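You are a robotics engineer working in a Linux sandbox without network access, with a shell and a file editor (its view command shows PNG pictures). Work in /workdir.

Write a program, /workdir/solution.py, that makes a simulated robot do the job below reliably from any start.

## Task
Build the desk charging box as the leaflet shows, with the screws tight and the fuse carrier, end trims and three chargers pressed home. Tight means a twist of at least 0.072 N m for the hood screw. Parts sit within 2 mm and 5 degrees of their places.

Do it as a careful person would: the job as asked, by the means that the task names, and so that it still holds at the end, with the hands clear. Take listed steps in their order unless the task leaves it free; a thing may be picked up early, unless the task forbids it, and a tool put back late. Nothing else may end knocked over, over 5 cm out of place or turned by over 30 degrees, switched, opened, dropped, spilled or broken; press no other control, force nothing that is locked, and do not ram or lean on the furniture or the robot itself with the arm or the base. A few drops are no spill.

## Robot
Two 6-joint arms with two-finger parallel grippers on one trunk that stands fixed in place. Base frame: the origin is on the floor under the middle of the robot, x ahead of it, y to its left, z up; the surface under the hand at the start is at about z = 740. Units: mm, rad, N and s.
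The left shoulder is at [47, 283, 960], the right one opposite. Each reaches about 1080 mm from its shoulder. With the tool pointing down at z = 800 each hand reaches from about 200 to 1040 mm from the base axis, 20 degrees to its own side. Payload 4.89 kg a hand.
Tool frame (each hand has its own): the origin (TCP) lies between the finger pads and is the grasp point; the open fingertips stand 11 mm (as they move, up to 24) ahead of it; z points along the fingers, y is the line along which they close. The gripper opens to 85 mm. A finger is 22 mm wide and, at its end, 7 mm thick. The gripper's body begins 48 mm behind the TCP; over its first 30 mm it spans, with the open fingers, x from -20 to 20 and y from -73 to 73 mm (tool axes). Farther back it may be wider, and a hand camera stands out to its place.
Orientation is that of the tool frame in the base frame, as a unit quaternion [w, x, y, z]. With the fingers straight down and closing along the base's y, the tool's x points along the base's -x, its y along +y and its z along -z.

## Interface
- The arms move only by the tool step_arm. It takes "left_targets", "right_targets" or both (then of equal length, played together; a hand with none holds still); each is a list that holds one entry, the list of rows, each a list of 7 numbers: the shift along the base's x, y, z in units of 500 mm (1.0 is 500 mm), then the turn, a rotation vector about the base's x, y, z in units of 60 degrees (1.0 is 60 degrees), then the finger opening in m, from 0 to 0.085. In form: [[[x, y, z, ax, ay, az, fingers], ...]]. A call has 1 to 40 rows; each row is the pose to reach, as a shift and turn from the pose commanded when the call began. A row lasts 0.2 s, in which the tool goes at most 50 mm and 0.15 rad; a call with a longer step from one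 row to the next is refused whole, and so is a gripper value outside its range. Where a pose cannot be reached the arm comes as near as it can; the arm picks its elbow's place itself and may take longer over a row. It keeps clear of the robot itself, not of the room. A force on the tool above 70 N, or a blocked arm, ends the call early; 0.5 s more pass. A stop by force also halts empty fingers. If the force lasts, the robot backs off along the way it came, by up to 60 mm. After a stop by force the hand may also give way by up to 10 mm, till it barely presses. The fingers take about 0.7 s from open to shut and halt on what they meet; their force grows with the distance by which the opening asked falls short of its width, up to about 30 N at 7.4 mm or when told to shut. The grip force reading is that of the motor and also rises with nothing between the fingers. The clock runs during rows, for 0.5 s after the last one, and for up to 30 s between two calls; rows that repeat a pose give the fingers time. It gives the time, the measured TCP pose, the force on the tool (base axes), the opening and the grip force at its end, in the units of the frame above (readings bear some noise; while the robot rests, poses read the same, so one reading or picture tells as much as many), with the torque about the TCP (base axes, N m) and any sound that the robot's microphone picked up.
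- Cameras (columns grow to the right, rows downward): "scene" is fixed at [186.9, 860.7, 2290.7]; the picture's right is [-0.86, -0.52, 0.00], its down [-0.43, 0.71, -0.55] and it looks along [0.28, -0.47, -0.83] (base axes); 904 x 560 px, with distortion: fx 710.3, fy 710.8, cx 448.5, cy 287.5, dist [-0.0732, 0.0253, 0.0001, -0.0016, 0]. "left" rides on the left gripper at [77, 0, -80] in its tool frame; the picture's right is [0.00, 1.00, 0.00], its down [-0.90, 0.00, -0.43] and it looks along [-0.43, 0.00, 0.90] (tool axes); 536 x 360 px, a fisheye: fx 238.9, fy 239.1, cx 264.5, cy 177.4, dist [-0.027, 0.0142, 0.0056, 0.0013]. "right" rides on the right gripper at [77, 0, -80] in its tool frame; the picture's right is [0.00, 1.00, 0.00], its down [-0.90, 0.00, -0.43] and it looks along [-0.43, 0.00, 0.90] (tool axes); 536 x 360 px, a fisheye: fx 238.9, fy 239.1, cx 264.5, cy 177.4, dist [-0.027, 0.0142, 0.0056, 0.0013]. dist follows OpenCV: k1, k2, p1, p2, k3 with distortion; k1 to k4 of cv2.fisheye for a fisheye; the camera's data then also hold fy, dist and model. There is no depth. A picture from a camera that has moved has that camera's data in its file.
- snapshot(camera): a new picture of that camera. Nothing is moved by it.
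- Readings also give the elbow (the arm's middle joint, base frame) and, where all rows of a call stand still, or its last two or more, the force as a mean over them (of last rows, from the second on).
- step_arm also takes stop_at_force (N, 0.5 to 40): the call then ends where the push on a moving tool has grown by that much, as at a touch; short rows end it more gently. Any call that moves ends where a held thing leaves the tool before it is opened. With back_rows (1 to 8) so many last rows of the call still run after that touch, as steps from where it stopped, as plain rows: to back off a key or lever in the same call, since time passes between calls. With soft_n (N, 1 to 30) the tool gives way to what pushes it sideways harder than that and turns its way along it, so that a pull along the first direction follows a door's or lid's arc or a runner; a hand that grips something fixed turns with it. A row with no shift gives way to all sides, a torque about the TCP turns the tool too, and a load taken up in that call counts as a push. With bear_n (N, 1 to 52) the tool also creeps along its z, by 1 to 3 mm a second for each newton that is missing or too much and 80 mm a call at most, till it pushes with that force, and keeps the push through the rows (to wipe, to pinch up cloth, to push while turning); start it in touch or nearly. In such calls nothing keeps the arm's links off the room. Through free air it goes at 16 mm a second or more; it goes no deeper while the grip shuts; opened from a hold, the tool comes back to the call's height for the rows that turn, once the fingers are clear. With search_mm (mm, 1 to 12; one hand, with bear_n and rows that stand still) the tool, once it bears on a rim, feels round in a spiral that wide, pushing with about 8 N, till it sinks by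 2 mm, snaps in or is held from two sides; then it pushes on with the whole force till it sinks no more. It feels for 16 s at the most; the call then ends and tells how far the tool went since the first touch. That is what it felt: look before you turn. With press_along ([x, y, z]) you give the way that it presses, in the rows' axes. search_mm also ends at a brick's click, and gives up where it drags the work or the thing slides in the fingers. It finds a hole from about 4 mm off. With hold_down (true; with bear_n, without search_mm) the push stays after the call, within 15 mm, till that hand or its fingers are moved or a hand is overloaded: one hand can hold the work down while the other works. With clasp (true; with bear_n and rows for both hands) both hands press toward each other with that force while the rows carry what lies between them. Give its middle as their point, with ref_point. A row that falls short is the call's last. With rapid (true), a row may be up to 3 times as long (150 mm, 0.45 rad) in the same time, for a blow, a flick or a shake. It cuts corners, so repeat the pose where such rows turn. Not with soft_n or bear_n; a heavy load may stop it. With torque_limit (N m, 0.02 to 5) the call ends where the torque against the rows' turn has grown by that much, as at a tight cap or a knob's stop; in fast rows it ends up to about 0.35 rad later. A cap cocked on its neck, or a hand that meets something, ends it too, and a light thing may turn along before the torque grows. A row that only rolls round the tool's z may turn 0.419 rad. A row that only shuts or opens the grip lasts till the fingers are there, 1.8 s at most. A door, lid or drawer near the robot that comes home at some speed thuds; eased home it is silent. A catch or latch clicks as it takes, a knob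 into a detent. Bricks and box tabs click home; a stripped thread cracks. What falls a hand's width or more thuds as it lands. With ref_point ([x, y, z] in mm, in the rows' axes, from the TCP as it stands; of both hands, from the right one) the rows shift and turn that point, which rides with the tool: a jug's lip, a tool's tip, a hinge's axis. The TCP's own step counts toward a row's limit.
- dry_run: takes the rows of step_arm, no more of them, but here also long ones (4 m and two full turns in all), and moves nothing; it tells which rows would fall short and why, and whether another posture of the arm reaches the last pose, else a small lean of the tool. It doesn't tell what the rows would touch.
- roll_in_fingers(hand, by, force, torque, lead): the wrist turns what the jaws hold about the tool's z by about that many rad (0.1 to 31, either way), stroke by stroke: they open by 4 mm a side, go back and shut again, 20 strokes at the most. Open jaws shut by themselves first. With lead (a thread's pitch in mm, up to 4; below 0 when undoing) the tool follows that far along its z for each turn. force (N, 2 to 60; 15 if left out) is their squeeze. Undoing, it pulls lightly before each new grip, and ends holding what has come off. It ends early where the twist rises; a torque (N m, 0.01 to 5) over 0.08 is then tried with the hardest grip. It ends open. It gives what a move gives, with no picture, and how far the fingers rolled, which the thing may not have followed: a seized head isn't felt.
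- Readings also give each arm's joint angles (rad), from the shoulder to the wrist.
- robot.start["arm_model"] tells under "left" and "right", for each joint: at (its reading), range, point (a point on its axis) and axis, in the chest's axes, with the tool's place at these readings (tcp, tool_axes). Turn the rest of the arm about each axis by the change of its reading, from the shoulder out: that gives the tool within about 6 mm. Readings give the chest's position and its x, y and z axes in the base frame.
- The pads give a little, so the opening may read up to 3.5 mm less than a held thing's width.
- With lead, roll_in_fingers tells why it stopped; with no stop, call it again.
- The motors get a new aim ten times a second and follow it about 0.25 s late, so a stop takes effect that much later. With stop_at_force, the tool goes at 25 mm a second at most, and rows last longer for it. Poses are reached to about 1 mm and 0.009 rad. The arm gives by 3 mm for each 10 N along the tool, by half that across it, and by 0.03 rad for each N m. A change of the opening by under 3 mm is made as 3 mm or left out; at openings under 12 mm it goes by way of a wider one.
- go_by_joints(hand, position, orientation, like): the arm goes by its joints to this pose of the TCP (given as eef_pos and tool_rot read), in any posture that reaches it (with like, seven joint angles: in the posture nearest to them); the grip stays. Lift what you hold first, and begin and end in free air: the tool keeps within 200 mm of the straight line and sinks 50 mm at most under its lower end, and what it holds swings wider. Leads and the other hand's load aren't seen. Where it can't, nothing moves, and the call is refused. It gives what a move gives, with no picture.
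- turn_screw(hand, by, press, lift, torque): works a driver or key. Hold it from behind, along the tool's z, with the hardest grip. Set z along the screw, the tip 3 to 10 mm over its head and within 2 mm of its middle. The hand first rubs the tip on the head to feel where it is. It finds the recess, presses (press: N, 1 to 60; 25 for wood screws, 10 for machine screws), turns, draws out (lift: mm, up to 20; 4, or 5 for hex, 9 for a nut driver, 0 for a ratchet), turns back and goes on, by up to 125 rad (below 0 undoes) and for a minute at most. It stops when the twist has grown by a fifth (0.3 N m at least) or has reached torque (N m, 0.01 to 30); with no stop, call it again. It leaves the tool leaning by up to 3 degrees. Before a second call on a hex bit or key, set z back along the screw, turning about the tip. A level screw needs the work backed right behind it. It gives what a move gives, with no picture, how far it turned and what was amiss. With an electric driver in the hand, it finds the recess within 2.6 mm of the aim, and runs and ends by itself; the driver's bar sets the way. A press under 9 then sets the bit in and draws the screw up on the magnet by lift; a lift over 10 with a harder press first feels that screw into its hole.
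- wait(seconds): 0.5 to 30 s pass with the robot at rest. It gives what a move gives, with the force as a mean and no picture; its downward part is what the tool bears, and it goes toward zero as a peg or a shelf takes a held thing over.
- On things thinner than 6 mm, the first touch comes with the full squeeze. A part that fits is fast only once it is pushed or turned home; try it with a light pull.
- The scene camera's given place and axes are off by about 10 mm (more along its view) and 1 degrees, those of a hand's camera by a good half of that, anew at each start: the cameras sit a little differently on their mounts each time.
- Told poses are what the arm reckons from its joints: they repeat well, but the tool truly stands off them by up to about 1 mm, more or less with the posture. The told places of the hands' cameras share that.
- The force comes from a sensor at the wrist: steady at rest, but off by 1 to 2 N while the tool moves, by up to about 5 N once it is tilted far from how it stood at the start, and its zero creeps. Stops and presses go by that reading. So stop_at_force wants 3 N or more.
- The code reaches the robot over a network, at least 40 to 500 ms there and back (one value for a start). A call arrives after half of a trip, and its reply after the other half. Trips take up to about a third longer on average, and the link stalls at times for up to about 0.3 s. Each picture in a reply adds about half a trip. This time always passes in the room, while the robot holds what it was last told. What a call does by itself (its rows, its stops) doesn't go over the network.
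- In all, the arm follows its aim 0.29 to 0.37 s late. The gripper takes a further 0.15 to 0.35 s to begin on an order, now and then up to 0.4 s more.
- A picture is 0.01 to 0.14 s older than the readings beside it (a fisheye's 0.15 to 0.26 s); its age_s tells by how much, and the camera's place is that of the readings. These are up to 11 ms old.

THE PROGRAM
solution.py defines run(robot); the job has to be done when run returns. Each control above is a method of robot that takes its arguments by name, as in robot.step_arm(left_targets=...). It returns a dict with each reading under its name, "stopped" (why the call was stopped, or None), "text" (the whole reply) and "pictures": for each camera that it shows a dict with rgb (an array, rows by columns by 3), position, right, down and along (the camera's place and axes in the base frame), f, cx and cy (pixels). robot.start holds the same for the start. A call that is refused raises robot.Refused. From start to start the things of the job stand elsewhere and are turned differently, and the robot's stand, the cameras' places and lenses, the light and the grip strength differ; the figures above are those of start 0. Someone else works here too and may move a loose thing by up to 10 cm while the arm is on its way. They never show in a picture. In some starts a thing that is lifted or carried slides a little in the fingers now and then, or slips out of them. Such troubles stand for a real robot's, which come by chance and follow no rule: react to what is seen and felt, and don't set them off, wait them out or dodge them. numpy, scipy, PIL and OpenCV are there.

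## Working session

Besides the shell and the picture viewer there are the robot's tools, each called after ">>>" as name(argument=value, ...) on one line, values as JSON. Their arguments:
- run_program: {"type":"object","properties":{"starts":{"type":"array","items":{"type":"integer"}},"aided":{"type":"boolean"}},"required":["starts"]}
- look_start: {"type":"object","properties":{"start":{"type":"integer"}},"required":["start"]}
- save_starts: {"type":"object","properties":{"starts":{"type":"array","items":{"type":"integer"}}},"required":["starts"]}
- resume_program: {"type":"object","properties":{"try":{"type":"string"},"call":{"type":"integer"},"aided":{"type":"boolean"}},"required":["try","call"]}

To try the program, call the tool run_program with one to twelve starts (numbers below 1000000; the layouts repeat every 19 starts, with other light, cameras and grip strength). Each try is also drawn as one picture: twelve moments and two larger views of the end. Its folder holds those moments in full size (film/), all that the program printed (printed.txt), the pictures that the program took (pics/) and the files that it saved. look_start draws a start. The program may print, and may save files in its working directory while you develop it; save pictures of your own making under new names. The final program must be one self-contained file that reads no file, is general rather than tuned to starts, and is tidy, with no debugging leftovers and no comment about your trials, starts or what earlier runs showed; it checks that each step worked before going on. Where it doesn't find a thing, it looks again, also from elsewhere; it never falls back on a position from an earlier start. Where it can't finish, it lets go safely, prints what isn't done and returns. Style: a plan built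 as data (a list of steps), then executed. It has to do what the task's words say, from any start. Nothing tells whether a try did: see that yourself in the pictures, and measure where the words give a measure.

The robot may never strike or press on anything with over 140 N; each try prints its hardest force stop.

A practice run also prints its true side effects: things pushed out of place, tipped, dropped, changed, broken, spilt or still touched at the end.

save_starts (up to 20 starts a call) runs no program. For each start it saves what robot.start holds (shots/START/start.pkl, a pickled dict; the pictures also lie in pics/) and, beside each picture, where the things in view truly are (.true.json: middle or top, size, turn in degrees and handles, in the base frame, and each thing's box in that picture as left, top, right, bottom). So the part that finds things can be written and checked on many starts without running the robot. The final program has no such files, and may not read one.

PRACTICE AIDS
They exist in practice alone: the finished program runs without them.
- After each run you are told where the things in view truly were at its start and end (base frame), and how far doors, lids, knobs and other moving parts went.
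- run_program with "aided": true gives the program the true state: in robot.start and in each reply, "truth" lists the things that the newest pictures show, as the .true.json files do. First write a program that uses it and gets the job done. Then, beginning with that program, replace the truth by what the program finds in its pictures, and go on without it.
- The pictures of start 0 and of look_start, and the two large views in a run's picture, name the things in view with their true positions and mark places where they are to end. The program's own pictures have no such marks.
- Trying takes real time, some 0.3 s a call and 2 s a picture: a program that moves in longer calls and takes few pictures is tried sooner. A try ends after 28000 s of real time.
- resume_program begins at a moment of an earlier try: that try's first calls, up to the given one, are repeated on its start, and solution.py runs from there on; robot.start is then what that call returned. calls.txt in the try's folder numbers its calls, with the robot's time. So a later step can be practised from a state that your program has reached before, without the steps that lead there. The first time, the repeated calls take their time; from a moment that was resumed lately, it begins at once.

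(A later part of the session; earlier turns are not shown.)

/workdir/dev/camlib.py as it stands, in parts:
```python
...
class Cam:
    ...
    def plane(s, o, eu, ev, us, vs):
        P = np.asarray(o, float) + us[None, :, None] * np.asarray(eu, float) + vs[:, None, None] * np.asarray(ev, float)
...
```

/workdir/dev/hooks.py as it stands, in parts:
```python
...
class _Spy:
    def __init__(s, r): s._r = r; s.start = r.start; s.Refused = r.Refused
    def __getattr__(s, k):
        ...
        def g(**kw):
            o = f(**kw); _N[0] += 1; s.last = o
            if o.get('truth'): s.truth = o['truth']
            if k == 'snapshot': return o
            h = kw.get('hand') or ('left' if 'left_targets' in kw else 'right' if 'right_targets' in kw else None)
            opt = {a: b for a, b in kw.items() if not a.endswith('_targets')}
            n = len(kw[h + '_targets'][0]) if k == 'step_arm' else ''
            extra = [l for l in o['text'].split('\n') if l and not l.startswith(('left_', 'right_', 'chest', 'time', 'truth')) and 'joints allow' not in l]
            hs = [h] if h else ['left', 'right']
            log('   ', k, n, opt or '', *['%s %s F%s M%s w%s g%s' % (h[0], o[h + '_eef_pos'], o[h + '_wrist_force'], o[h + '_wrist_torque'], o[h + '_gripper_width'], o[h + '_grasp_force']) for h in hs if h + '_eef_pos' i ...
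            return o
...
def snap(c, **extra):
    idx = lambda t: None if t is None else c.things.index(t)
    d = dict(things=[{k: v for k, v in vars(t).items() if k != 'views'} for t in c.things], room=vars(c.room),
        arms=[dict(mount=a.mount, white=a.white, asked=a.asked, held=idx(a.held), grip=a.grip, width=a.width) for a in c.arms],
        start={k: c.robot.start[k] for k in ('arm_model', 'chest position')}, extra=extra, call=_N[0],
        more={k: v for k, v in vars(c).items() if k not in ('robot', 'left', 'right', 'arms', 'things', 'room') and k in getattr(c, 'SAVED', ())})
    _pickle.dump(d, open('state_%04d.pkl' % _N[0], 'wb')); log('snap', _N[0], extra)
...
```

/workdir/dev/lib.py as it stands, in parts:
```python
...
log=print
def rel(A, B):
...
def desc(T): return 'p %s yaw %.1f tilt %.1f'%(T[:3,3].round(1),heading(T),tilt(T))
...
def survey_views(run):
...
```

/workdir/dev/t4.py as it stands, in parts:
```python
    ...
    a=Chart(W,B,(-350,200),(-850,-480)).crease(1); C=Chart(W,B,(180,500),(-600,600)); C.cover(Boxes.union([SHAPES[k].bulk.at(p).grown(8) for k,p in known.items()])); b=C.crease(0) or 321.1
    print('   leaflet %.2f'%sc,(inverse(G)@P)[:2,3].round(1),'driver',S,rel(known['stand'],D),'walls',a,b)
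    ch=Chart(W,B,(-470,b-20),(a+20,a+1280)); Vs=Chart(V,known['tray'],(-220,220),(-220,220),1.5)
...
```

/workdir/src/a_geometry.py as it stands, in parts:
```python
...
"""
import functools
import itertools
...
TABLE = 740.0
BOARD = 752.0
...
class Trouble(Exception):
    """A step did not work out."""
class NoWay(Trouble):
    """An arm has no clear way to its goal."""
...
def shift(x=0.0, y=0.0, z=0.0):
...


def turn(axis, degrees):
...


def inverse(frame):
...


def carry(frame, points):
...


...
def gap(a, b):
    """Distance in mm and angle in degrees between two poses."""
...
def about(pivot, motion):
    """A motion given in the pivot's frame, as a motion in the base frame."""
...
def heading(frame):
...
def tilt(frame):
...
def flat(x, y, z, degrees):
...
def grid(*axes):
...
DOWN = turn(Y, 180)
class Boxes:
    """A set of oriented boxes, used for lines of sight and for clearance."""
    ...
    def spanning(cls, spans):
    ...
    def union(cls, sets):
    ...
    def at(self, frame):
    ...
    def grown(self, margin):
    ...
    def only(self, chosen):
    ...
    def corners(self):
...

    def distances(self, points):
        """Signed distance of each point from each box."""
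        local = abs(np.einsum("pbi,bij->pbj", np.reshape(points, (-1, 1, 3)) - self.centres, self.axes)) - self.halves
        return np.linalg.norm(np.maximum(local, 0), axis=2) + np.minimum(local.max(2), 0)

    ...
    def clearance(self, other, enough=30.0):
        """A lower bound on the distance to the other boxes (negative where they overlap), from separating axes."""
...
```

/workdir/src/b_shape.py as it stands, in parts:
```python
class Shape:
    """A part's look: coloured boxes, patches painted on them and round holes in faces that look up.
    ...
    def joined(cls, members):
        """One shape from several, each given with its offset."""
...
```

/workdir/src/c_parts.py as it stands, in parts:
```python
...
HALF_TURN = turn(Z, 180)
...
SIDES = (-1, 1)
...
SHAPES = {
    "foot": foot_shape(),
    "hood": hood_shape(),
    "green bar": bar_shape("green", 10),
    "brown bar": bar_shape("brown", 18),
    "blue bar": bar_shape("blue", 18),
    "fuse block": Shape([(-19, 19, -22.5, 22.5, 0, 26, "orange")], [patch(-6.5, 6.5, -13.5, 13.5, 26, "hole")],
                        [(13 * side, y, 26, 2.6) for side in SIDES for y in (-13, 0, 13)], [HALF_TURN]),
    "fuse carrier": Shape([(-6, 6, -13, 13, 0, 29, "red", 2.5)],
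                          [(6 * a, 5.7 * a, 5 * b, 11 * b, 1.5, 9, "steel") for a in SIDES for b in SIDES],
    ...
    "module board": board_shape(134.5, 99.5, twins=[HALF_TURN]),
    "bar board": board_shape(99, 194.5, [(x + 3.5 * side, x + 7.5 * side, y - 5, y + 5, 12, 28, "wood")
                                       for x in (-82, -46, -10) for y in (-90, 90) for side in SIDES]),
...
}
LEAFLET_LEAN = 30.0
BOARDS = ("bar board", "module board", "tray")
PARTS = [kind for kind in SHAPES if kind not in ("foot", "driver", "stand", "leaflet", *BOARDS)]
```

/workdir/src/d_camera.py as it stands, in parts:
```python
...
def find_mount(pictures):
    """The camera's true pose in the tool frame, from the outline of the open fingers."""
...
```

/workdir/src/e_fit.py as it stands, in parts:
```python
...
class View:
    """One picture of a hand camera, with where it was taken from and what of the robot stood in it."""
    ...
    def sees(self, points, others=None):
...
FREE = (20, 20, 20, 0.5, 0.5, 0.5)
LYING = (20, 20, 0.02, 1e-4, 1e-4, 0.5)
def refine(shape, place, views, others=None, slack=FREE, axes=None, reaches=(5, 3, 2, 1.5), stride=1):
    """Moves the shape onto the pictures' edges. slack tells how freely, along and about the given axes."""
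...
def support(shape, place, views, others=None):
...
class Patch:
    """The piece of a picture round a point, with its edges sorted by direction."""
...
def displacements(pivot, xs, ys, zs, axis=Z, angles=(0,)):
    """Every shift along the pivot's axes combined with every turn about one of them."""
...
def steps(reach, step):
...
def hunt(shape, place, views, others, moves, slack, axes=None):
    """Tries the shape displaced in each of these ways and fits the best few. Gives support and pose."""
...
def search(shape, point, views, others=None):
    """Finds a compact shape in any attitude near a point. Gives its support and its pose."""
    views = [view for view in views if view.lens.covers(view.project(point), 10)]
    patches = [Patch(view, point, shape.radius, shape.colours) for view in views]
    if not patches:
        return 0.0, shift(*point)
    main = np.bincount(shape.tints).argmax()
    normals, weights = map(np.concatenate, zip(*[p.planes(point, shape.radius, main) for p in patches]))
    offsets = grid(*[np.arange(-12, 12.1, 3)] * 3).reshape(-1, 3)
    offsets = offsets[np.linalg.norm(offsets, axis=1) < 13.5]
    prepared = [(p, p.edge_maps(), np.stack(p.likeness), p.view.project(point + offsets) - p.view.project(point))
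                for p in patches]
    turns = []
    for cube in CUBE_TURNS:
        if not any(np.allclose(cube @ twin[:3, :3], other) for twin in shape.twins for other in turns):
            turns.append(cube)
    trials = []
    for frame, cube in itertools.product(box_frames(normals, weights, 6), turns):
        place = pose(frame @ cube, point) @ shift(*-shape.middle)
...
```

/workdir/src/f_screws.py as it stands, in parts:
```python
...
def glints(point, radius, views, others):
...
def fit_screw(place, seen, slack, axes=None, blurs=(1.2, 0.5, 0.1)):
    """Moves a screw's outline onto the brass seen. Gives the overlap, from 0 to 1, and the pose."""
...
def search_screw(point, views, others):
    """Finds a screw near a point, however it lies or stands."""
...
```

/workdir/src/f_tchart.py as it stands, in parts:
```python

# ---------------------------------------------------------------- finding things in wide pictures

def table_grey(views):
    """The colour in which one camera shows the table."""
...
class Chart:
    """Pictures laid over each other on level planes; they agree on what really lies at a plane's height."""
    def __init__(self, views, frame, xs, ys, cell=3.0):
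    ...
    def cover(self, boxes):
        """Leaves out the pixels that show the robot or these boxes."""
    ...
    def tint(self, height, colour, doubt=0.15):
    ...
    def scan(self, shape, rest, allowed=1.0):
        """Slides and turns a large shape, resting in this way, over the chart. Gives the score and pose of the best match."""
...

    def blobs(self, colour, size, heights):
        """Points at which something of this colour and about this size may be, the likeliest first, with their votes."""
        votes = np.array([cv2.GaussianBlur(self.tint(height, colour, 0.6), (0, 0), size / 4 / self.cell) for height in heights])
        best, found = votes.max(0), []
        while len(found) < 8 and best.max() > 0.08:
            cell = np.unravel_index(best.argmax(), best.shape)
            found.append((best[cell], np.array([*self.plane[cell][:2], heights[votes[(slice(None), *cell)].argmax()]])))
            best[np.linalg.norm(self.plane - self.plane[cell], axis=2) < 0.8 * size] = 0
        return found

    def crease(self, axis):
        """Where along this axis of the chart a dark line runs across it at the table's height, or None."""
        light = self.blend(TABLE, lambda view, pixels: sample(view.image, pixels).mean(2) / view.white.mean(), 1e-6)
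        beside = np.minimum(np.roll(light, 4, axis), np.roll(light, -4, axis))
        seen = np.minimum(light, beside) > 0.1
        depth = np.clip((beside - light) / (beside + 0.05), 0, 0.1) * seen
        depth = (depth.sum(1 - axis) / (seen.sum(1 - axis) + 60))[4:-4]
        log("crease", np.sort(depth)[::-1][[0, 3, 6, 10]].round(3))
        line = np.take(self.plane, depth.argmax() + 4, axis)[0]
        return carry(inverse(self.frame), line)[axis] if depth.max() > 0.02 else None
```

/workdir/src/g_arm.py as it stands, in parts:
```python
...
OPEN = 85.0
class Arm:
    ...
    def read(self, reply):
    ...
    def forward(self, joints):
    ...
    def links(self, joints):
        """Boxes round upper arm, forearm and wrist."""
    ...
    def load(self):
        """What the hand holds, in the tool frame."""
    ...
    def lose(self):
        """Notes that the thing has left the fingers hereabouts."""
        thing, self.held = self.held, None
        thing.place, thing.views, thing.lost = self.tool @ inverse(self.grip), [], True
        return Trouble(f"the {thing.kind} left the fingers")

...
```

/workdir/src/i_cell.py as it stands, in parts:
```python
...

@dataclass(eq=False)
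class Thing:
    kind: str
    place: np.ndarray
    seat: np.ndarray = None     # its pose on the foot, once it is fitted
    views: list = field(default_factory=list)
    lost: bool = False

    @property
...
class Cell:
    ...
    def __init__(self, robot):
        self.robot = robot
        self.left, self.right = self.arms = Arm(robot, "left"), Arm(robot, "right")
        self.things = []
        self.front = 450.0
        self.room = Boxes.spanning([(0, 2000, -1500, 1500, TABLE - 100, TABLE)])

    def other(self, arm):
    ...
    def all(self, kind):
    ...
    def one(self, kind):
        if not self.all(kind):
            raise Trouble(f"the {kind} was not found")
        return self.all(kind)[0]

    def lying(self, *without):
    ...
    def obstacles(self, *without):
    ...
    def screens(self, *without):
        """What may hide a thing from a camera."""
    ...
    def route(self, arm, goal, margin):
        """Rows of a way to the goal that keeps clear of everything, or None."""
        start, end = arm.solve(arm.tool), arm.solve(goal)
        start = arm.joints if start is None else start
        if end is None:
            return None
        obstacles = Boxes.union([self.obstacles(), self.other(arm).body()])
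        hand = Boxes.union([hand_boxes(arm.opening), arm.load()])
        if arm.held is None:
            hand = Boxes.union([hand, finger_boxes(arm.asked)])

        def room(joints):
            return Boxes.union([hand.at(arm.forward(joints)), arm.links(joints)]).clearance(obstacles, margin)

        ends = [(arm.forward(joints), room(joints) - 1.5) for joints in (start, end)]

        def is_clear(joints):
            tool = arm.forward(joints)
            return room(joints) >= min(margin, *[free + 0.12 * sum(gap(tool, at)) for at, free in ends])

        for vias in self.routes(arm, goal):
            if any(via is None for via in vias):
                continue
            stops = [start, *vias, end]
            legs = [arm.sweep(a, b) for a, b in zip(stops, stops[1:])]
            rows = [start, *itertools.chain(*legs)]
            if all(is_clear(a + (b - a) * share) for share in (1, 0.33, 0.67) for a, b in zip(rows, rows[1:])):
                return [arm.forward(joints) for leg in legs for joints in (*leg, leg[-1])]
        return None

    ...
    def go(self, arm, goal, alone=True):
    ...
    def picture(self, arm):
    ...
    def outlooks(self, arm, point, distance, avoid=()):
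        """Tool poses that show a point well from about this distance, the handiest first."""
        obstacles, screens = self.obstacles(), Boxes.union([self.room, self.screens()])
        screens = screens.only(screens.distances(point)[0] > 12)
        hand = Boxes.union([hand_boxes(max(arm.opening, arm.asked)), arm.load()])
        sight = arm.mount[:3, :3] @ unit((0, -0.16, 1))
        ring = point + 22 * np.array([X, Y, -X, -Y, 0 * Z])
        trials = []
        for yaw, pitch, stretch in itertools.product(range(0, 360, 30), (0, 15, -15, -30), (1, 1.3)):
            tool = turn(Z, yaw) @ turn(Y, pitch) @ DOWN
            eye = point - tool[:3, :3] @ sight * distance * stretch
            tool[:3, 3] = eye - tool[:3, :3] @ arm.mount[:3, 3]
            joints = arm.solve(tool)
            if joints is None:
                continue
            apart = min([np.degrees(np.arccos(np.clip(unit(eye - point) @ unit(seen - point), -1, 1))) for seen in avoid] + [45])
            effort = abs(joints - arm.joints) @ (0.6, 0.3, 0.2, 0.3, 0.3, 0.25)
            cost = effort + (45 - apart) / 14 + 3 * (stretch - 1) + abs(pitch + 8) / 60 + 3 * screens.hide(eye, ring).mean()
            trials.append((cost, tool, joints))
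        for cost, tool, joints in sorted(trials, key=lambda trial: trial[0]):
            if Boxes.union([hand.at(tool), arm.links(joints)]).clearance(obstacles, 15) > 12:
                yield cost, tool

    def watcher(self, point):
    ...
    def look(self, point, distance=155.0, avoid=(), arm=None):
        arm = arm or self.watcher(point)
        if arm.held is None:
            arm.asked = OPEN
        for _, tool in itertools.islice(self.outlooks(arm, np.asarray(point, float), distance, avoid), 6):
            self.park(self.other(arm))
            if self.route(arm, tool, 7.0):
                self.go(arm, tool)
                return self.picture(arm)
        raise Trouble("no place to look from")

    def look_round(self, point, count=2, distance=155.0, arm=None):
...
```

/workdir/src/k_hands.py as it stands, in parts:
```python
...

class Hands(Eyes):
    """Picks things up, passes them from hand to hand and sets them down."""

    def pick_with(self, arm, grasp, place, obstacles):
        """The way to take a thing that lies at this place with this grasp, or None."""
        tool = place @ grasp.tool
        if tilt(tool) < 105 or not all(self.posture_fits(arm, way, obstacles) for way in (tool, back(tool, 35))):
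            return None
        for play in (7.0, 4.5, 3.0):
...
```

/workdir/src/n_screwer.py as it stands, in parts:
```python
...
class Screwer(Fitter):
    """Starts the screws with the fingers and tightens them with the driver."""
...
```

View /workdir/pics/a.png

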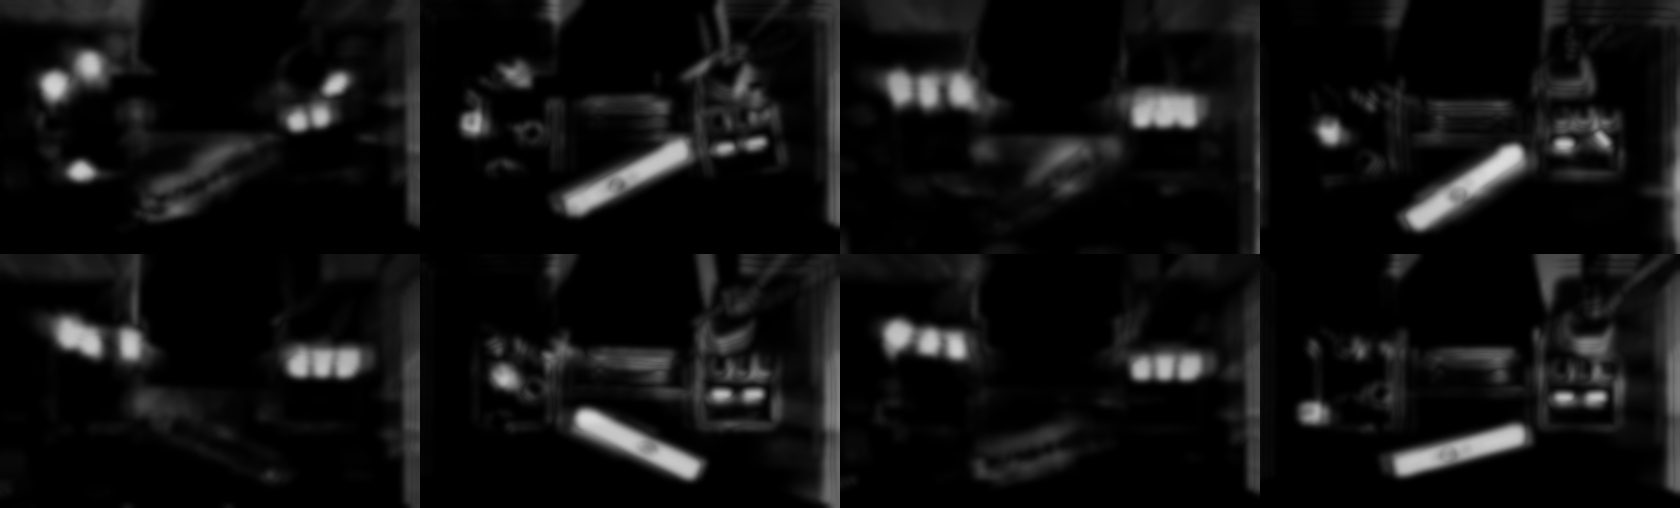

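```bash
cd /workdir; python3 - <<'E'
p='src/f_tchart.py'; s=open(p).read()
a=s.index('    def blobs('); b=s.index('    def crease(')
s=s[:a]+'''    def blob(self, colour, size, heights, tried):
        """The likeliest point, away from the tried ones, for something of this colour and size; None if there is none."""
        votes = np.array([cv2.GaussianBlur(self.tint(height, colour, 0.6), (0, 0), size / 4 / self.cell) for height in heights])
        best = votes.max(0)
        for point in tried:
            best[np.linalg.norm(self.plane[..., :2] - point[:2], axis=2) < 0.7 * size + 4] = 0
        log("  blob", colour, "%.2f" % best.max(), self.plane.reshape(-1, 3)[best.argmax()][:2].round())
        return self.plane.reshape(-1, 3)[best.argmax()].astype(float) if best.max() > 0.12 else None

'''+s[b:]
s=s.replace('''        log("crease", np.sort(depth)[::-1][[0, 3, 6, 10]].round(3))
''','')
open(p,'w').write(s)

p='src/e_fit.py'; s=open(p).read()
s=s.replace('''    patches = [Patch(view, point, shape.radius, shape.colours) for view in views]
''','''    patches = [Patch(view, point, shape.radius + 7, shape.colours) for view in views]
''')
s=s.replace('''    offsets = grid(*[np.arange(-12, 12.1, 3)] * 3).reshape(-1, 3)
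    offsets = offsets[np.linalg.norm(offsets, axis=1) < 13.5]
''','''    offsets = grid(steps(21, 3), steps(21, 3), steps(12, 3)).reshape(-1, 3)
    offsets = offsets[np.linalg.norm(offsets * (1, 1, 1.6), axis=1) < 21.5]
''')
open(p,'w').write(s)

p='src/i_cell.py'; s=open(p).read()
s=s.replace('''@dataclass(eq=False)
class Thing:
    kind: str
    place: np.ndarray
    seat: np.ndarray = None     # its pose on the foot, once it is fitted
    views: list = field(default_factory=list)
    lost: bool = False
''','''CLEAR_HEIGHT = TABLE + 72   # above any loose part


@dataclass(eq=False)
class Thing:
    kind: str
    place: np.ndarray = field(default_factory=shift)
    seat: np.ndarray = None     # its pose on the foot, once it is fitted
    lost: bool = True
    doubtful: bool = True       # it wants a close look before it is taken
''')
s=s.replace('''        self.things = []
''','''        self.things = [Thing(kind) for kind in SHAPES for _ in range(COUNTS.get(kind, 1))]
''')
s=s.replace('''        self.room = Boxes.spanning([(0, 2000, -1500, 1500, TABLE - 100, TABLE)])
''','''        self.room = TABLE_TOP
''')
s=s.replace('''CLEAR_HEIGHT = TABLE + 72   # above any loose part
''','''CLEAR_HEIGHT = TABLE + 72   # above any loose part
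TABLE_TOP = Boxes.spanning([(0, 2000, -1500, 1500, TABLE - 100, TABLE)])
''')
s=s.replace('''        if not self.all(kind):
            raise Trouble(f"the {kind} was not found")
''','')
s=s.replace('''        ends = [(arm.forward(joints), room(joints) - 1.5) for joints in (start, end)]

        def is_clear(joints):
            tool = arm.forward(joints)
            return room(joints) >= min(margin, *[free + 0.12 * sum(gap(tool, at)) for at, free in ends])
''','''        ends = [(arm.forward(joints), room(joints) - 1.5, hand.at(arm.forward(joints)).bottom() - 8) for joints in (start, end)]

        def is_clear(joints):
            tool = arm.forward(joints)
            floor = min(CLEAR_HEIGHT, *[low + 0.6 * np.hypot(*(tool - at)[:2, 3]) for at, _, low in ends])
            return (hand.at(tool).bottom() >= floor
                    and room(joints) >= min(margin, *[free + 0.12 * sum(gap(tool, at)) for at, free, _ in ends]))
''')
s=s.replace('''            if Boxes.union([hand.at(tool), arm.links(joints)]).clearance(obstacles, 15) > 12:
                yield cost, tool
''','''            if Boxes.union([hand.at(tool), arm.links(joints)]).clearance(obstacles, 15) > 12 and hand.at(tool).bottom() > floor:
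                yield tool
''')
s=s.replace('''        trials = []
        for yaw, pitch, stretch in''','''        floor = CLEAR_HEIGHT if any(thing.lost and thing.kind != "screw" for thing in self.things) else TABLE
        trials = []
        for yaw, pitch, stretch in''')
s=s.replace('''        for cost, tool, joints in sorted(trials''','''        for _, tool, joints in sorted(trials''')
s=s.replace('''        for _, tool in itertools.islice(self.outlooks''','''        for tool in itertools.islice(self.outlooks''')
s=s.replace('''        raise Trouble("no place to look from")''','''        raise NoWay("there is no place to look from")''')
open(p,'w').write(s)

p='src/a_geometry.py'; s=open(p).read()
s=s.replace('''    def distances(self, points):''','''    def bottom(self):
        return (self.centres[:, 2] - (abs(self.axes[:, 2]) * self.halves).sum(1)).min()

    def top(self):
        return self.corners()[..., 2].max()

    def distances(self, points):''')
open(p,'w').write(s)

p='src/c_parts.py'; s=open(p).read()
s=s.replace('''LEAFLET_LEAN''','''COUNTS = {"socket": 3, "trim": 2, "charger": 3, "screw": 4}
LEAFLET_LEAN''')
open(p,'w').write(s)
p='src/g_arm.py'; s=open(p).read()
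s=s.replace("thing.place, thing.views, thing.lost = self.tool @ inverse(self.grip), [], True","thing.place, thing.lost = self.tool @ inverse(self.grip), True")
open(p,'w').write(s)
E
cat > src/j_eyes.py <<'E'


# ---------------------------------------------------------------- measuring things

ON_TABLE = (5, 5, 0.1, 0.0005, 0.0005, 0.05)


def trusted(kind):
    """The support from which a thing counts as seen."""
    return 0.7 if kind == "screw" else 0.4


@functools.cache
def assembly(members):
    return Shape.joined([(SHAPES[kind], offset) for kind, offset in members])


def best_way_round(shape, place, views, others, slack, count):
    """Support and pose of the best of so many ways to turn a shape on its spot."""
    pivot = shift(*carry(place, shape.middle * (0, 0, 1)))
    ways = [refine(shape, about(pivot, turn(Z, 360 * k / count)) @ place, views, others, slack) for k in range(count)]
    return max(((support(shape, way, views, others), way) for way in ways), key=lambda pair: pair[0])


def nudges(place, reach, step=1.5, degrees=2):
    return displacements(shift(*place[:3, 3]), steps(reach, step), steps(reach, step), [0], Z, steps(degrees, 2))


class Eyes(Cell):
    """Measures things from close by."""

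    def fitted(self):
        return [thing for thing in self.things if thing.seat is not None]

    def box_shape(self):
        members = [(thing.kind, tuple(thing.seat[:3, 3])) for thing in self.fitted() if thing.kind != "screw"]
        return assembly((("foot", (0, 0, 0)), *members))

    def place_box(self, place):
        self.one("foot").place = place
        for thing in self.fitted():
            thing.place = place @ thing.seat

    def measure_box(self, views, others=None):
        """Fits the foot and all that is on it to the views. Tells whether they show it about where it was."""
        foot = self.one("foot")
        along = np.clip(carry(inverse(foot.place), np.mean([view.tool[:3, 3] for view in views], axis=0))[0], -140, 140)
        others = Boxes.union([others or Boxes(), self.screens(foot, *self.fitted())])
        score, place = hunt(self.box_shape(), foot.place, views, others, nudges(foot.place @ shift(along), 9), ON_TABLE)
        log("  box %.2f" % score, rel(foot.place, place))
        if score > trusted("foot"):
            self.place_box(place)
        return score > trusted("foot")

    def adjust(self, thing, views, others, slack, reach=6.0):
        """Support and pose of a thing that lies within a few mm of where it is thought to be."""
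        if thing.kind == "screw":
            return fit_screw(thing.place, glints(thing.centre, 14, views, others), slack, blurs=(2, 1.2, 0.5, 0.1))
        moves = displacements(shift(*thing.centre), *[steps(min(reach, 2 * free), 1.5) for free in slack[:3]])
        return hunt(thing.shape, thing.place, views, others, moves, slack)

    def recognise(self, kind, point, views, others):
        """Support and pose of a small part near a point, in whatever attitude."""
        if kind == "screw":
            return search_screw(point, views, others)
        found = search(SHAPES[kind], point, views, others)
        centre = carry(found[1], SHAPES[kind].middle)
        if np.linalg.norm(centre - point) > 7:
            found = max(found, search(SHAPES[kind], centre, views, others), key=lambda pair: pair[0])
        return found

    def close_views(self, thing):
        if thing.shape.radius < 50:
            return self.look_round(thing.centre, 2, 125 if thing.kind == "screw" else 155)
        if thing.kind == "driver":
            return self.look_round(carry(thing.place, 130 * Z), 2, 230)
        return [self.look(carry(thing.place, thing.shape.middle + side * 0.6 * thing.shape.high[0] * X), 190) for side in SIDES]

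    def examine(self, thing):
        """Finds out exactly how a thing lies. Tells whether it is still there."""
        views, others, shape = self.close_views(thing), self.screens(thing), thing.shape
        if thing.kind == "screw":
            score, place = self.recognise("screw", thing.centre, views, others)
        elif shape.radius < 50:
            score, place = hunt(shape, thing.place, views, others, nudges(shift(*thing.centre), 9), FREE)
            other = self.recognise(thing.kind, thing.centre, views, others)
            score, place = other if other[0] > 0.97 * score else (score, place)
        else:
            slack = (5, 5, 2, 0.02, 0.02, 0.1)
            place = hunt(shape, thing.place, views, others, nudges(shift(*thing.centre), 9), slack)[1]
            score, place = best_way_round(shape, place, views, others, slack, 2 // len(shape.twins))
        log("examine", thing.kind, "%.2f" % score, desc(place))
        if score > trusted(thing.kind):
            thing.place, thing.doubtful = place, False
        return score > trusted(thing.kind)

    def confirm(self, thing, view):
        """Checks from the hand that is about to take a thing that it is still there."""
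        score, place = self.adjust(thing, [view], self.screens(thing), (2, 2, 0.5, 0.01, 0.01, 0.05))
        log("  confirm %.2f" % score, rel(thing.place, place))
        if score < 0.6 * trusted(thing.kind):
            thing.doubtful = True
            raise Trouble(f"the {thing.kind} does not show where it was")
        thing.place = place
E
cat > src/j_finder.py <<'E'


# ---------------------------------------------------------------- searching the table

# The small parts in the order of the search: their colour, their size, and the heights of their tops.
FAMILIES = ((("fuse block",), "orange", 40, (766, 778)), (("usb",), "blue", 40, (778, 790)),
            (("switch", "trim"), "black", 36, (752, 764, 788)), (("fuse carrier",), "red", 20, (752, 764)),
            (("socket", "charger"), "white", 45, (780, 795)), (("screw",), "brass", 10, (745, 756, 766)))
LARGE = (*BOARDS, "stand", "foot", "hood", "green bar", "brown bar", "blue bar")
FORKS = TABLE + 22
TABLE_DEPTH, TABLE_WIDTH = 800, 1300

# Where furniture and tall things may stand as long as the table has not been seen.
UNSEEN = Boxes.spanning([(500, 2000, -900, 900, TABLE, 966), (890, 2000, -900, 900, TABLE, 1100), (0, 2000, -900, -565, 0, 2000)])


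def rests(kind):
    """The ways in which a large thing may rest, the usual one first."""
    if kind not in PARTS:
        return [shift(z=TABLE)]
    rolls, grounds = ((0, 90, -90, 180), (BOARD, TABLE)) if kind == "hood" else ((0, 90), (FORKS, BOARD, TABLE))
    return [shift(z=ground - SHAPES[kind].bulk.at(turn(X, roll)).bottom()) @ turn(X, roll) for roll in rolls for ground in grounds]


class Finder(Eyes):
    """Surveys the table and finds things again that have gone astray."""

    def sweep(self, stagger=0):
        """Wide pictures of the whole table from high above."""
        views = []
        for arm, outer, inner in ((self.right, -400, -130), (self.left, 470, 170)):
            for x, y, pitch in ((630, outer, 0), (780, outer, -15), (780, inner, -15), (630, inner, 0)) * (arm.held is None):
                arm.asked = OPEN
                with contextlib.suppress(NoWay):
                    self.go(arm, shift(x - stagger, y + arm.sign * stagger, 1010) @ turn(Y, pitch) @ DOWN)
                    views.append(self.picture(arm))
        return views

    def look_over(self, points, distance):
        views = []
        for point in points:
            with contextlib.suppress(NoWay):
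                views.append(self.look(point, distance))
        return views

    def calibrate(self, views):
        """Finds how each camera sits on its hand and how it shows grey. Gives the views put right."""
        for arm in self.arms:
            pictures = [view.picture for view in views if view.arm is arm]
            arm.mount = find_mount(pictures or [self.robot.start["pictures"][arm.name]])
            arm.white = table_grey([view for view in views if view.arm is arm] or views)
        return [View(view.picture, view.tool, view.arm.mount, view.arm.white, view.screens) for view in views]

    def survey(self):
        """Finds the furniture and every part."""
        self.room = Boxes.union([TABLE_TOP, UNSEEN])
        for thing in self.things:
            thing.lost = True
        views = self.calibrate(self.sweep(self.rng.choice((40, 70)) * (self.troubles > 0)))
        chart = Chart(views, shift(), (380, 1150), (-700, 720))
        for kind in LARGE:
            self.find_large(self.one(kind), chart)
        self.find_driver(views)
        if any(self.one(kind).lost for kind in (*BOARDS, "stand", "driver")):
            raise Trouble("the boards and the driver's stand do not all show")
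        self.find_room(views)
        tray = self.one("tray").place
        views += self.look_over(carry(tray, [(-60, -70, 12), (-60, 70, 12), (50, 70, 12), (50, -70, 12)]), 215)
        self.find(self.things, views)

    def find_driver(self, views):
        driver, stand = self.one("driver"), self.one("stand")
        score, driver.place = best_way_round(driver.shape, stand.place, views, self.screens(driver), (5, 5, 2, 0.02, 0.02, 0.5), 8)
        log("driver %.2f" % score, desc(driver.place))
        driver.lost = score < trusted("driver")

    def find_room(self, views):
        """Finds the leaflet behind the bars, and the walls by the dark creases at their feet."""
        leaflet, board = self.one("leaflet"), self.one("bar board").place
        board = board @ (HALF_TURN if board[0, 0] < 0 else shift())
        foot = board @ shift(SHAPES["bar board"].high[0])
        score, leaflet.place = hunt(leaflet.shape, foot @ turn(Y, LEAFLET_LEAN), views, self.screens(),
                                    nudges(foot, 48, 4, 4), (10, 10, 0.01, 1e-4, 1e-4, 0.1))
        log("leaflet %.2f" % score, desc(leaflet.place))
        if score < trusted("leaflet"):
            raise Trouble("the leaflet does not show")
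        leaflet.lost = False
        frame = flat(*leaflet.place[:2, 3], 0, heading(leaflet.place))
        tray = carry(inverse(frame), self.one("tray").centre)[1]
        walls = []
        for axis, xs, ys in ((0, (100, 400), (-600, 600)), (1, (-450, 100), (tray - 500, tray - 170))):
            chart = Chart(views, frame, xs, ys)
            chart.cover(self.obstacles().grown(8).only(np.arange(len(self.obstacles())) >= len(self.room)))
            walls.append(chart.crease(axis))
        log("walls", walls)
        behind, right = walls[0] or 130, walls[1] or tray - 230
        self.room = Boxes.union([TABLE_TOP, Boxes.spanning([(behind, 600, -1500, 1500, 0, 2000),
                                                            (-1500, 600, right - 300, right, 0, 2000)]).at(frame)])
        self.table = frame, (behind - TABLE_DEPTH + 20, behind - 30), (right + 50, right + TABLE_WIDTH - 25)

    def find_large(self, thing, chart):
        shape = self.box_shape() if thing.kind == "foot" else thing.shape
        others, allowed = self.screens(thing, *self.fitted() * (thing.kind == "foot")), 1.0
        wooden = [other.shape.bulk.at(other.place) for other in self.lying(thing) if other.kind in BOARDS]
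        if wooden and "wood" in shape.colours:
            allowed = (Boxes.union(wooden).distances(chart.plane + (TABLE + 5) * Z).min(1) > 20).reshape(chart.plane.shape[:2])
        chart.cover(Boxes())
        slack, best = (5, 5, 2, 0.02, 0.05, 0.1) if thing.kind in PARTS else LYING, (0.0, None)
        for rest in rests(thing.kind):
            place = chart.scan(shape, rest, allowed)[1]
            place = hunt(shape, place, chart.views, others, nudges(place, 15, 2.5, 2 + 4 * (shape.radius < 90)), slack)[1]
            ways = 4 if thing.kind == "tray" else 2 // len(shape.twins)
            best = max(best, best_way_round(shape, place, chart.views, others, slack, ways), key=lambda pair: pair[0])
            log("large", thing.kind, "%.2f" % best[0], desc(best[1]))
            if best[0] > trusted(thing.kind):
                break
        if best[0] > 0.15:
            thing.place, thing.lost, thing.doubtful = best[1], False, True
            self.place_box(self.one("foot").place)

    def ground(self, point):
        """The height of what a thing would rest on at this point."""
        heights = np.arange(TABLE - 1, TABLE + 90, 2.0)
        inside = self.obstacles().distances(point * (1, 1, 0) + heights[:, None] * Z).min(1) < 0
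        return heights[inside].max() + 1

    def find_small(self, wanted, chart, colour, size, heights, anywhere):
        """Looks closely at the likeliest spots of the chart until these parts, all of one colour, are found."""
        tried = []
        while any(thing.lost for thing in wanted) and len(tried) < len(wanted) + 3:
            known = [t for t in self.lying() if t.kind not in BOARDS and (not anywhere or {colour, "grey"} & {*t.shape.colours})]
            known = [t for t in known if not (anywhere and t.kind == "hood" and colour not in ("white", "black"))]
            chart.cover(Boxes.union([t.shape.bulk.at(t.place).grown(4) for t in known]))
            point = chart.blob(colour, size, (*heights, *(np.add(heights, 40) if anywhere else ())), tried)
            if point is None:
                return
            tried.append(point)
            kinds = sorted({thing.kind for thing in wanted if thing.lost})
            points = [point + (self.ground(point) + min(SHAPES[kind].high - SHAPES[kind].low) / 2) * Z for kind in kinds]
            with contextlib.suppress(NoWay):
                views = self.look_round(points[0], 2, 125 if colour == "brass" else 155)
                found = [(*self.recognise(kind, point, views, self.screens()), kind) for kind, point in zip(kinds, points)]
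                score, place, kind = max(found, key=lambda item: item[0])
                log("small", *["%s %.2f" % (k, s) for s, _, k in found], desc(place))
                centre = carry(place, SHAPES[kind].middle)
                if score > trusted(kind) and all(np.linalg.norm(t.centre - centre) > size / 2 for t in self.lying() if t.kind in (*kinds, *[w.kind for w in wanted])):
                    thing = next(thing for thing in wanted if thing.lost and thing.kind == kind)
                    thing.place, thing.lost, thing.doubtful = place, False, False

    def charts(self, views):
        """Ever more thorough looks at the table, beginning with the given views."""
        frame, xs, ys = self.table
        yield Chart(views, *self.table, 2.5), False
        yield Chart(views, *self.table, 2.5), True
        yield Chart(self.sweep(55), *self.table, 2.5), False
        rows = [grid(np.linspace(xs[0] + 130, xs[1] - 110, 4)[::way], [y], [TABLE]) for y, way in zip(np.linspace(ys[0] + 80, ys[1] - 80, 7), SIDES * 4)]
        views = self.look_over(carry(frame, np.reshape(rows, (-1, 3))), 250)
        yield Chart(views, *self.table, 2.5), False
        yield Chart(views, *self.table, 2.5), True

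    def find(self, wanted, views):
        for chart, anywhere in self.charts(views):
            for thing in wanted:
                if thing.lost and thing.kind in LARGE and not anywhere:
                    self.find_large(thing, chart)
            for kinds, colour, size, heights in FAMILIES:
                self.find_small([thing for thing in wanted if thing.kind in kinds], chart, colour, size, heights, anywhere)
            missing = [thing.kind for thing in wanted if thing.lost]
            if not missing:
                return
        raise Trouble("not found: " + ", ".join(missing))

    def locate(self, thing):
        """Makes sure of where a thing is, and searches for it if it has gone astray."""
        if thing.lost or (thing.doubtful and not self.examine(thing)):
            thing.lost = True
            log("searching", thing.kind)
            near = np.array([*thing.centre[:2], TABLE + 20])
            self.find([thing], self.look_round(near, 3, 260))
            if thing.doubtful and not self.examine(thing):
                thing.lost = True
                raise Trouble(f"the {thing.kind} does not show clearly")
E
sed -i 's/^import functools/import contextlib\nimport functools/' src/a_geometry.py
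sed -i 's/^class Hands(Eyes)/class Hands(Finder)/' src/k_hands.py
python3 - <<'E'
p='/workdir/src/i_cell.py'; s=open(p).read()
s=s.replace("        self.front = 450.0\n","        self.table = None           # a frame, and the ranges of x and y that the table's top covers in it\n        self.troubles = 0           # how often the present step has failed\n        self.rng = np.random.default_rng(0)\n")
open(p,'w').write(s)
p='/workdir/dev/hooks.py'; s=open(p).read()
s=s.replace("if k in getattr(c, 'SAVED', ())","if k in ('table','driver_home')").replace("and k in getattr(c, 'SAVED', ())","and k in ('table','driver_home')")
s=s.replace("            if o.get('truth'): s.truth = o['truth']\n","            if o.get('truth'): s.truth = o['truth']; s.seen = o['truth'] + [t for t in getattr(s, 'seen', []) if all(t['name'] != u['name'] or np.linalg.norm(np.subtract(t['centre'], u['centre'])) > 8 for u in o['truth'])]\n")
s=s.replace("    def __init__(s, r): s._r = r; s.start = r.start; s.Refused = r.Refused","    def __init__(s, r): s._r = r; s.start = r.start; s.Refused = r.Refused; s.seen = list(r.start.get('truth') or []); s.truth = []")
s+='''
_NAME={'charging box foot':'foot','green busbar':'green bar','brown busbar':'brown bar','blue busbar':'blue bar','fuse block':'fuse block','switch module':'switch','socket module':'socket','usb module':'usb','window hood':'hood','fuse carrier':'fuse carrier','hood screw':'screw','end trim':'trim','cube charger':'charger'}
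def versus(c, t):
    """how a thing's believed pose differs from the nearest truth seen"""
    T = [u for u in c.robot.seen if _NAME.get(u['name']) == t.kind]
    if not T: return 'no truth'
    u = min(T, key=lambda u: np.linalg.norm(u['centre'] - t.centre)); k = 360 // len(t.shape.twins)
    return 'd%s yaw %.0f tilt %.0f/%.0f' % ((t.centre - u['centre']).round(1), (heading(t.place) - u['yaw'] + k / 2) % k - k / 2, tilt(t.place), u['tilt'])
'''
open(p,'w').write(s)
E
cat > dev/e4.py <<'E'


def run(robot):
    robot = _Spy(robot); c = Screwer(robot)
    try:
        c.survey()
        for k in ('hood', 'green bar', 'brown bar', 'blue bar', 'driver'): c.locate(c.one(k))
    except Exception:
        log(_tb.format_exc()); print(_tb.format_exc()[-300:])
    for t in c.things:
        if t.kind in _NAME.values(): log('VS', t.kind, 'LOST' if t.lost else versus(c, t))
    snap(c)
E
dev/build.sh dev/hooks.py dev/e4.py; ls src
cat > dev/t5.py <<'E'
from lib import *
import sys
s=int(sys.argv[1]); V=survey_views(f'028_start{s}')
class R: start=pickle.load(open(f'/workdir/shots/{s}/start.pkl','rb'))
c=Screwer(R); c.sweep=lambda *a:V[:8]; c.calibrate=lambda v:v; c.look_over=lambda *a:V[8:]
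c.look_round=lambda p,*a:sorted([v for v in V if v.sees(p[None])[0]],key=lambda v:np.linalg.norm(v.eye-p))[:3]
t0=time.time(); c.survey(); print(time.time()-t0)
E
cd dev; python3 t5.py 20 2>&1 | tail -60
```

```text
2415 solution.py
a_geometry.py
b_shape.py
c_parts.py
d_camera.py
e_fit.py
f_screws.py
f_tchart.py
g_arm.py
h_grasps.py
i_cell.py
j_eyes.py
j_finder.py
k_hands.py
m_fitter.py
n_screwer.py
large bar board 0.48 p [778.6 -14.4 740. ] yaw -0.0 tilt 0.0
large module board 0.52 p [692.1 328.1 740. ] yaw 1.3 tilt 0.0
large tray 0.40 p [ 664.3 -358.9  740. ] yaw 0.1 tilt 0.0
large stand 0.71 p [ 849.1 -362.2  740. ] yaw 175.2 tilt 0.0
large foot 0.69 p [599.4 -13.8 740. ] yaw -92.4 tilt 0.0
large hood 0.78 p [833.3 -14.4 751.9] yaw -89.9 tilt 0.6
large green bar 0.64 p [696.9 -14.5 762. ] yaw 89.9 tilt 1.7
large brown bar 0.75 p [733.3 -14.7 763.3] yaw 90.0 tilt 5.1
large blue bar 0.43 p [770.4 -14.6 760.7] yaw 90.1 tilt 2.6
driver 0.62 p [ 850.1 -362.6  740. ] yaw -5.0 tilt 0.5
leaflet 0.75 p [879.3 -15.2 740. ] yaw 0.4 tilt 30.0
walls [np.float64(219.99998104357303), np.float64(-649.9916256510284)]
  blob orange 0.80 [730. 239.]
small fuse block 0.72 p [729.2 235.3 774.2] yaw 3.4 tilt 170.8
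  blob blue 0.77 [647. 293.]
small usb 0.65 p [644.5 294.4 751.6] yaw 84.9 tilt 0.9
  blob black 0.85 [ 672. -389.]
small switch 0.34 trim 0.76 p [ 662.9 -389.2  751.3] yaw -94.3 tilt 3.1
  blob black 0.82 [ 649. -300.]
small switch 0.29 trim 0.78 p [ 647.2 -300.   751.8] yaw -0.3 tilt 3.4
  blob black 0.70 [718. 434.]
small switch 0.69 p [707.8 417.8 751.8] yaw -144.2 tilt 1.2
  blob red 0.72 [563. 215.]
small fuse carrier 0.70 p [563.4 226.2 765.7] yaw -98.6 tilt 148.2
  blob white 0.79 [803. 442.]
small charger 0.48 socket 0.69 p [797.1 434.1 746.7] yaw 144.2 tilt 15.1
  blob white 0.78 [ 733. -429.]
small charger 0.80 socket 0.42 p [ 726.7 -427.6  754.1] yaw -89.8 tilt 0.7
  blob white 0.77 [816. 349.]
small charger 0.51 socket 0.72 p [811.  349.7 752. ] yaw 51.6 tilt 0.6
  blob white 0.77 [ 731. -284.]
small charger 0.81 socket 0.41 p [ 726.4 -292.1  754.3] yaw -89.8 tilt 0.8
  blob white 0.76 [ 730. -361.]
small charger 0.86 socket 0.39 p [ 726.6 -359.5  754.1] yaw -89.7 tilt 0.8
  blob white 0.75 [559. 315.]
small socket 0.48 p [557.3 325.  795.9] yaw -88.1 tilt 156.1
  blob brass 0.59 [ 677. -294.]
small screw 0.93 p [ 688.3 -293.8  754. ] yaw -179.0 tilt 78.0
  blob brass 0.53 [ 679. -339.]
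small screw 0.94 p [ 668.  -337.2  754. ] yaw -16.5 tilt 78.0
  blob brass 0.52 [ 589. -315.]
small screw 0.93 p [ 589.9 -314.5  752. ] yaw -26.8 tilt 0.0
  blob brass 0.52 [ 581. -485.]
small screw 0.93 p [ 590.7 -485.9  737.1] yaw -173.3 tilt 63.9
143.27319931983948
```

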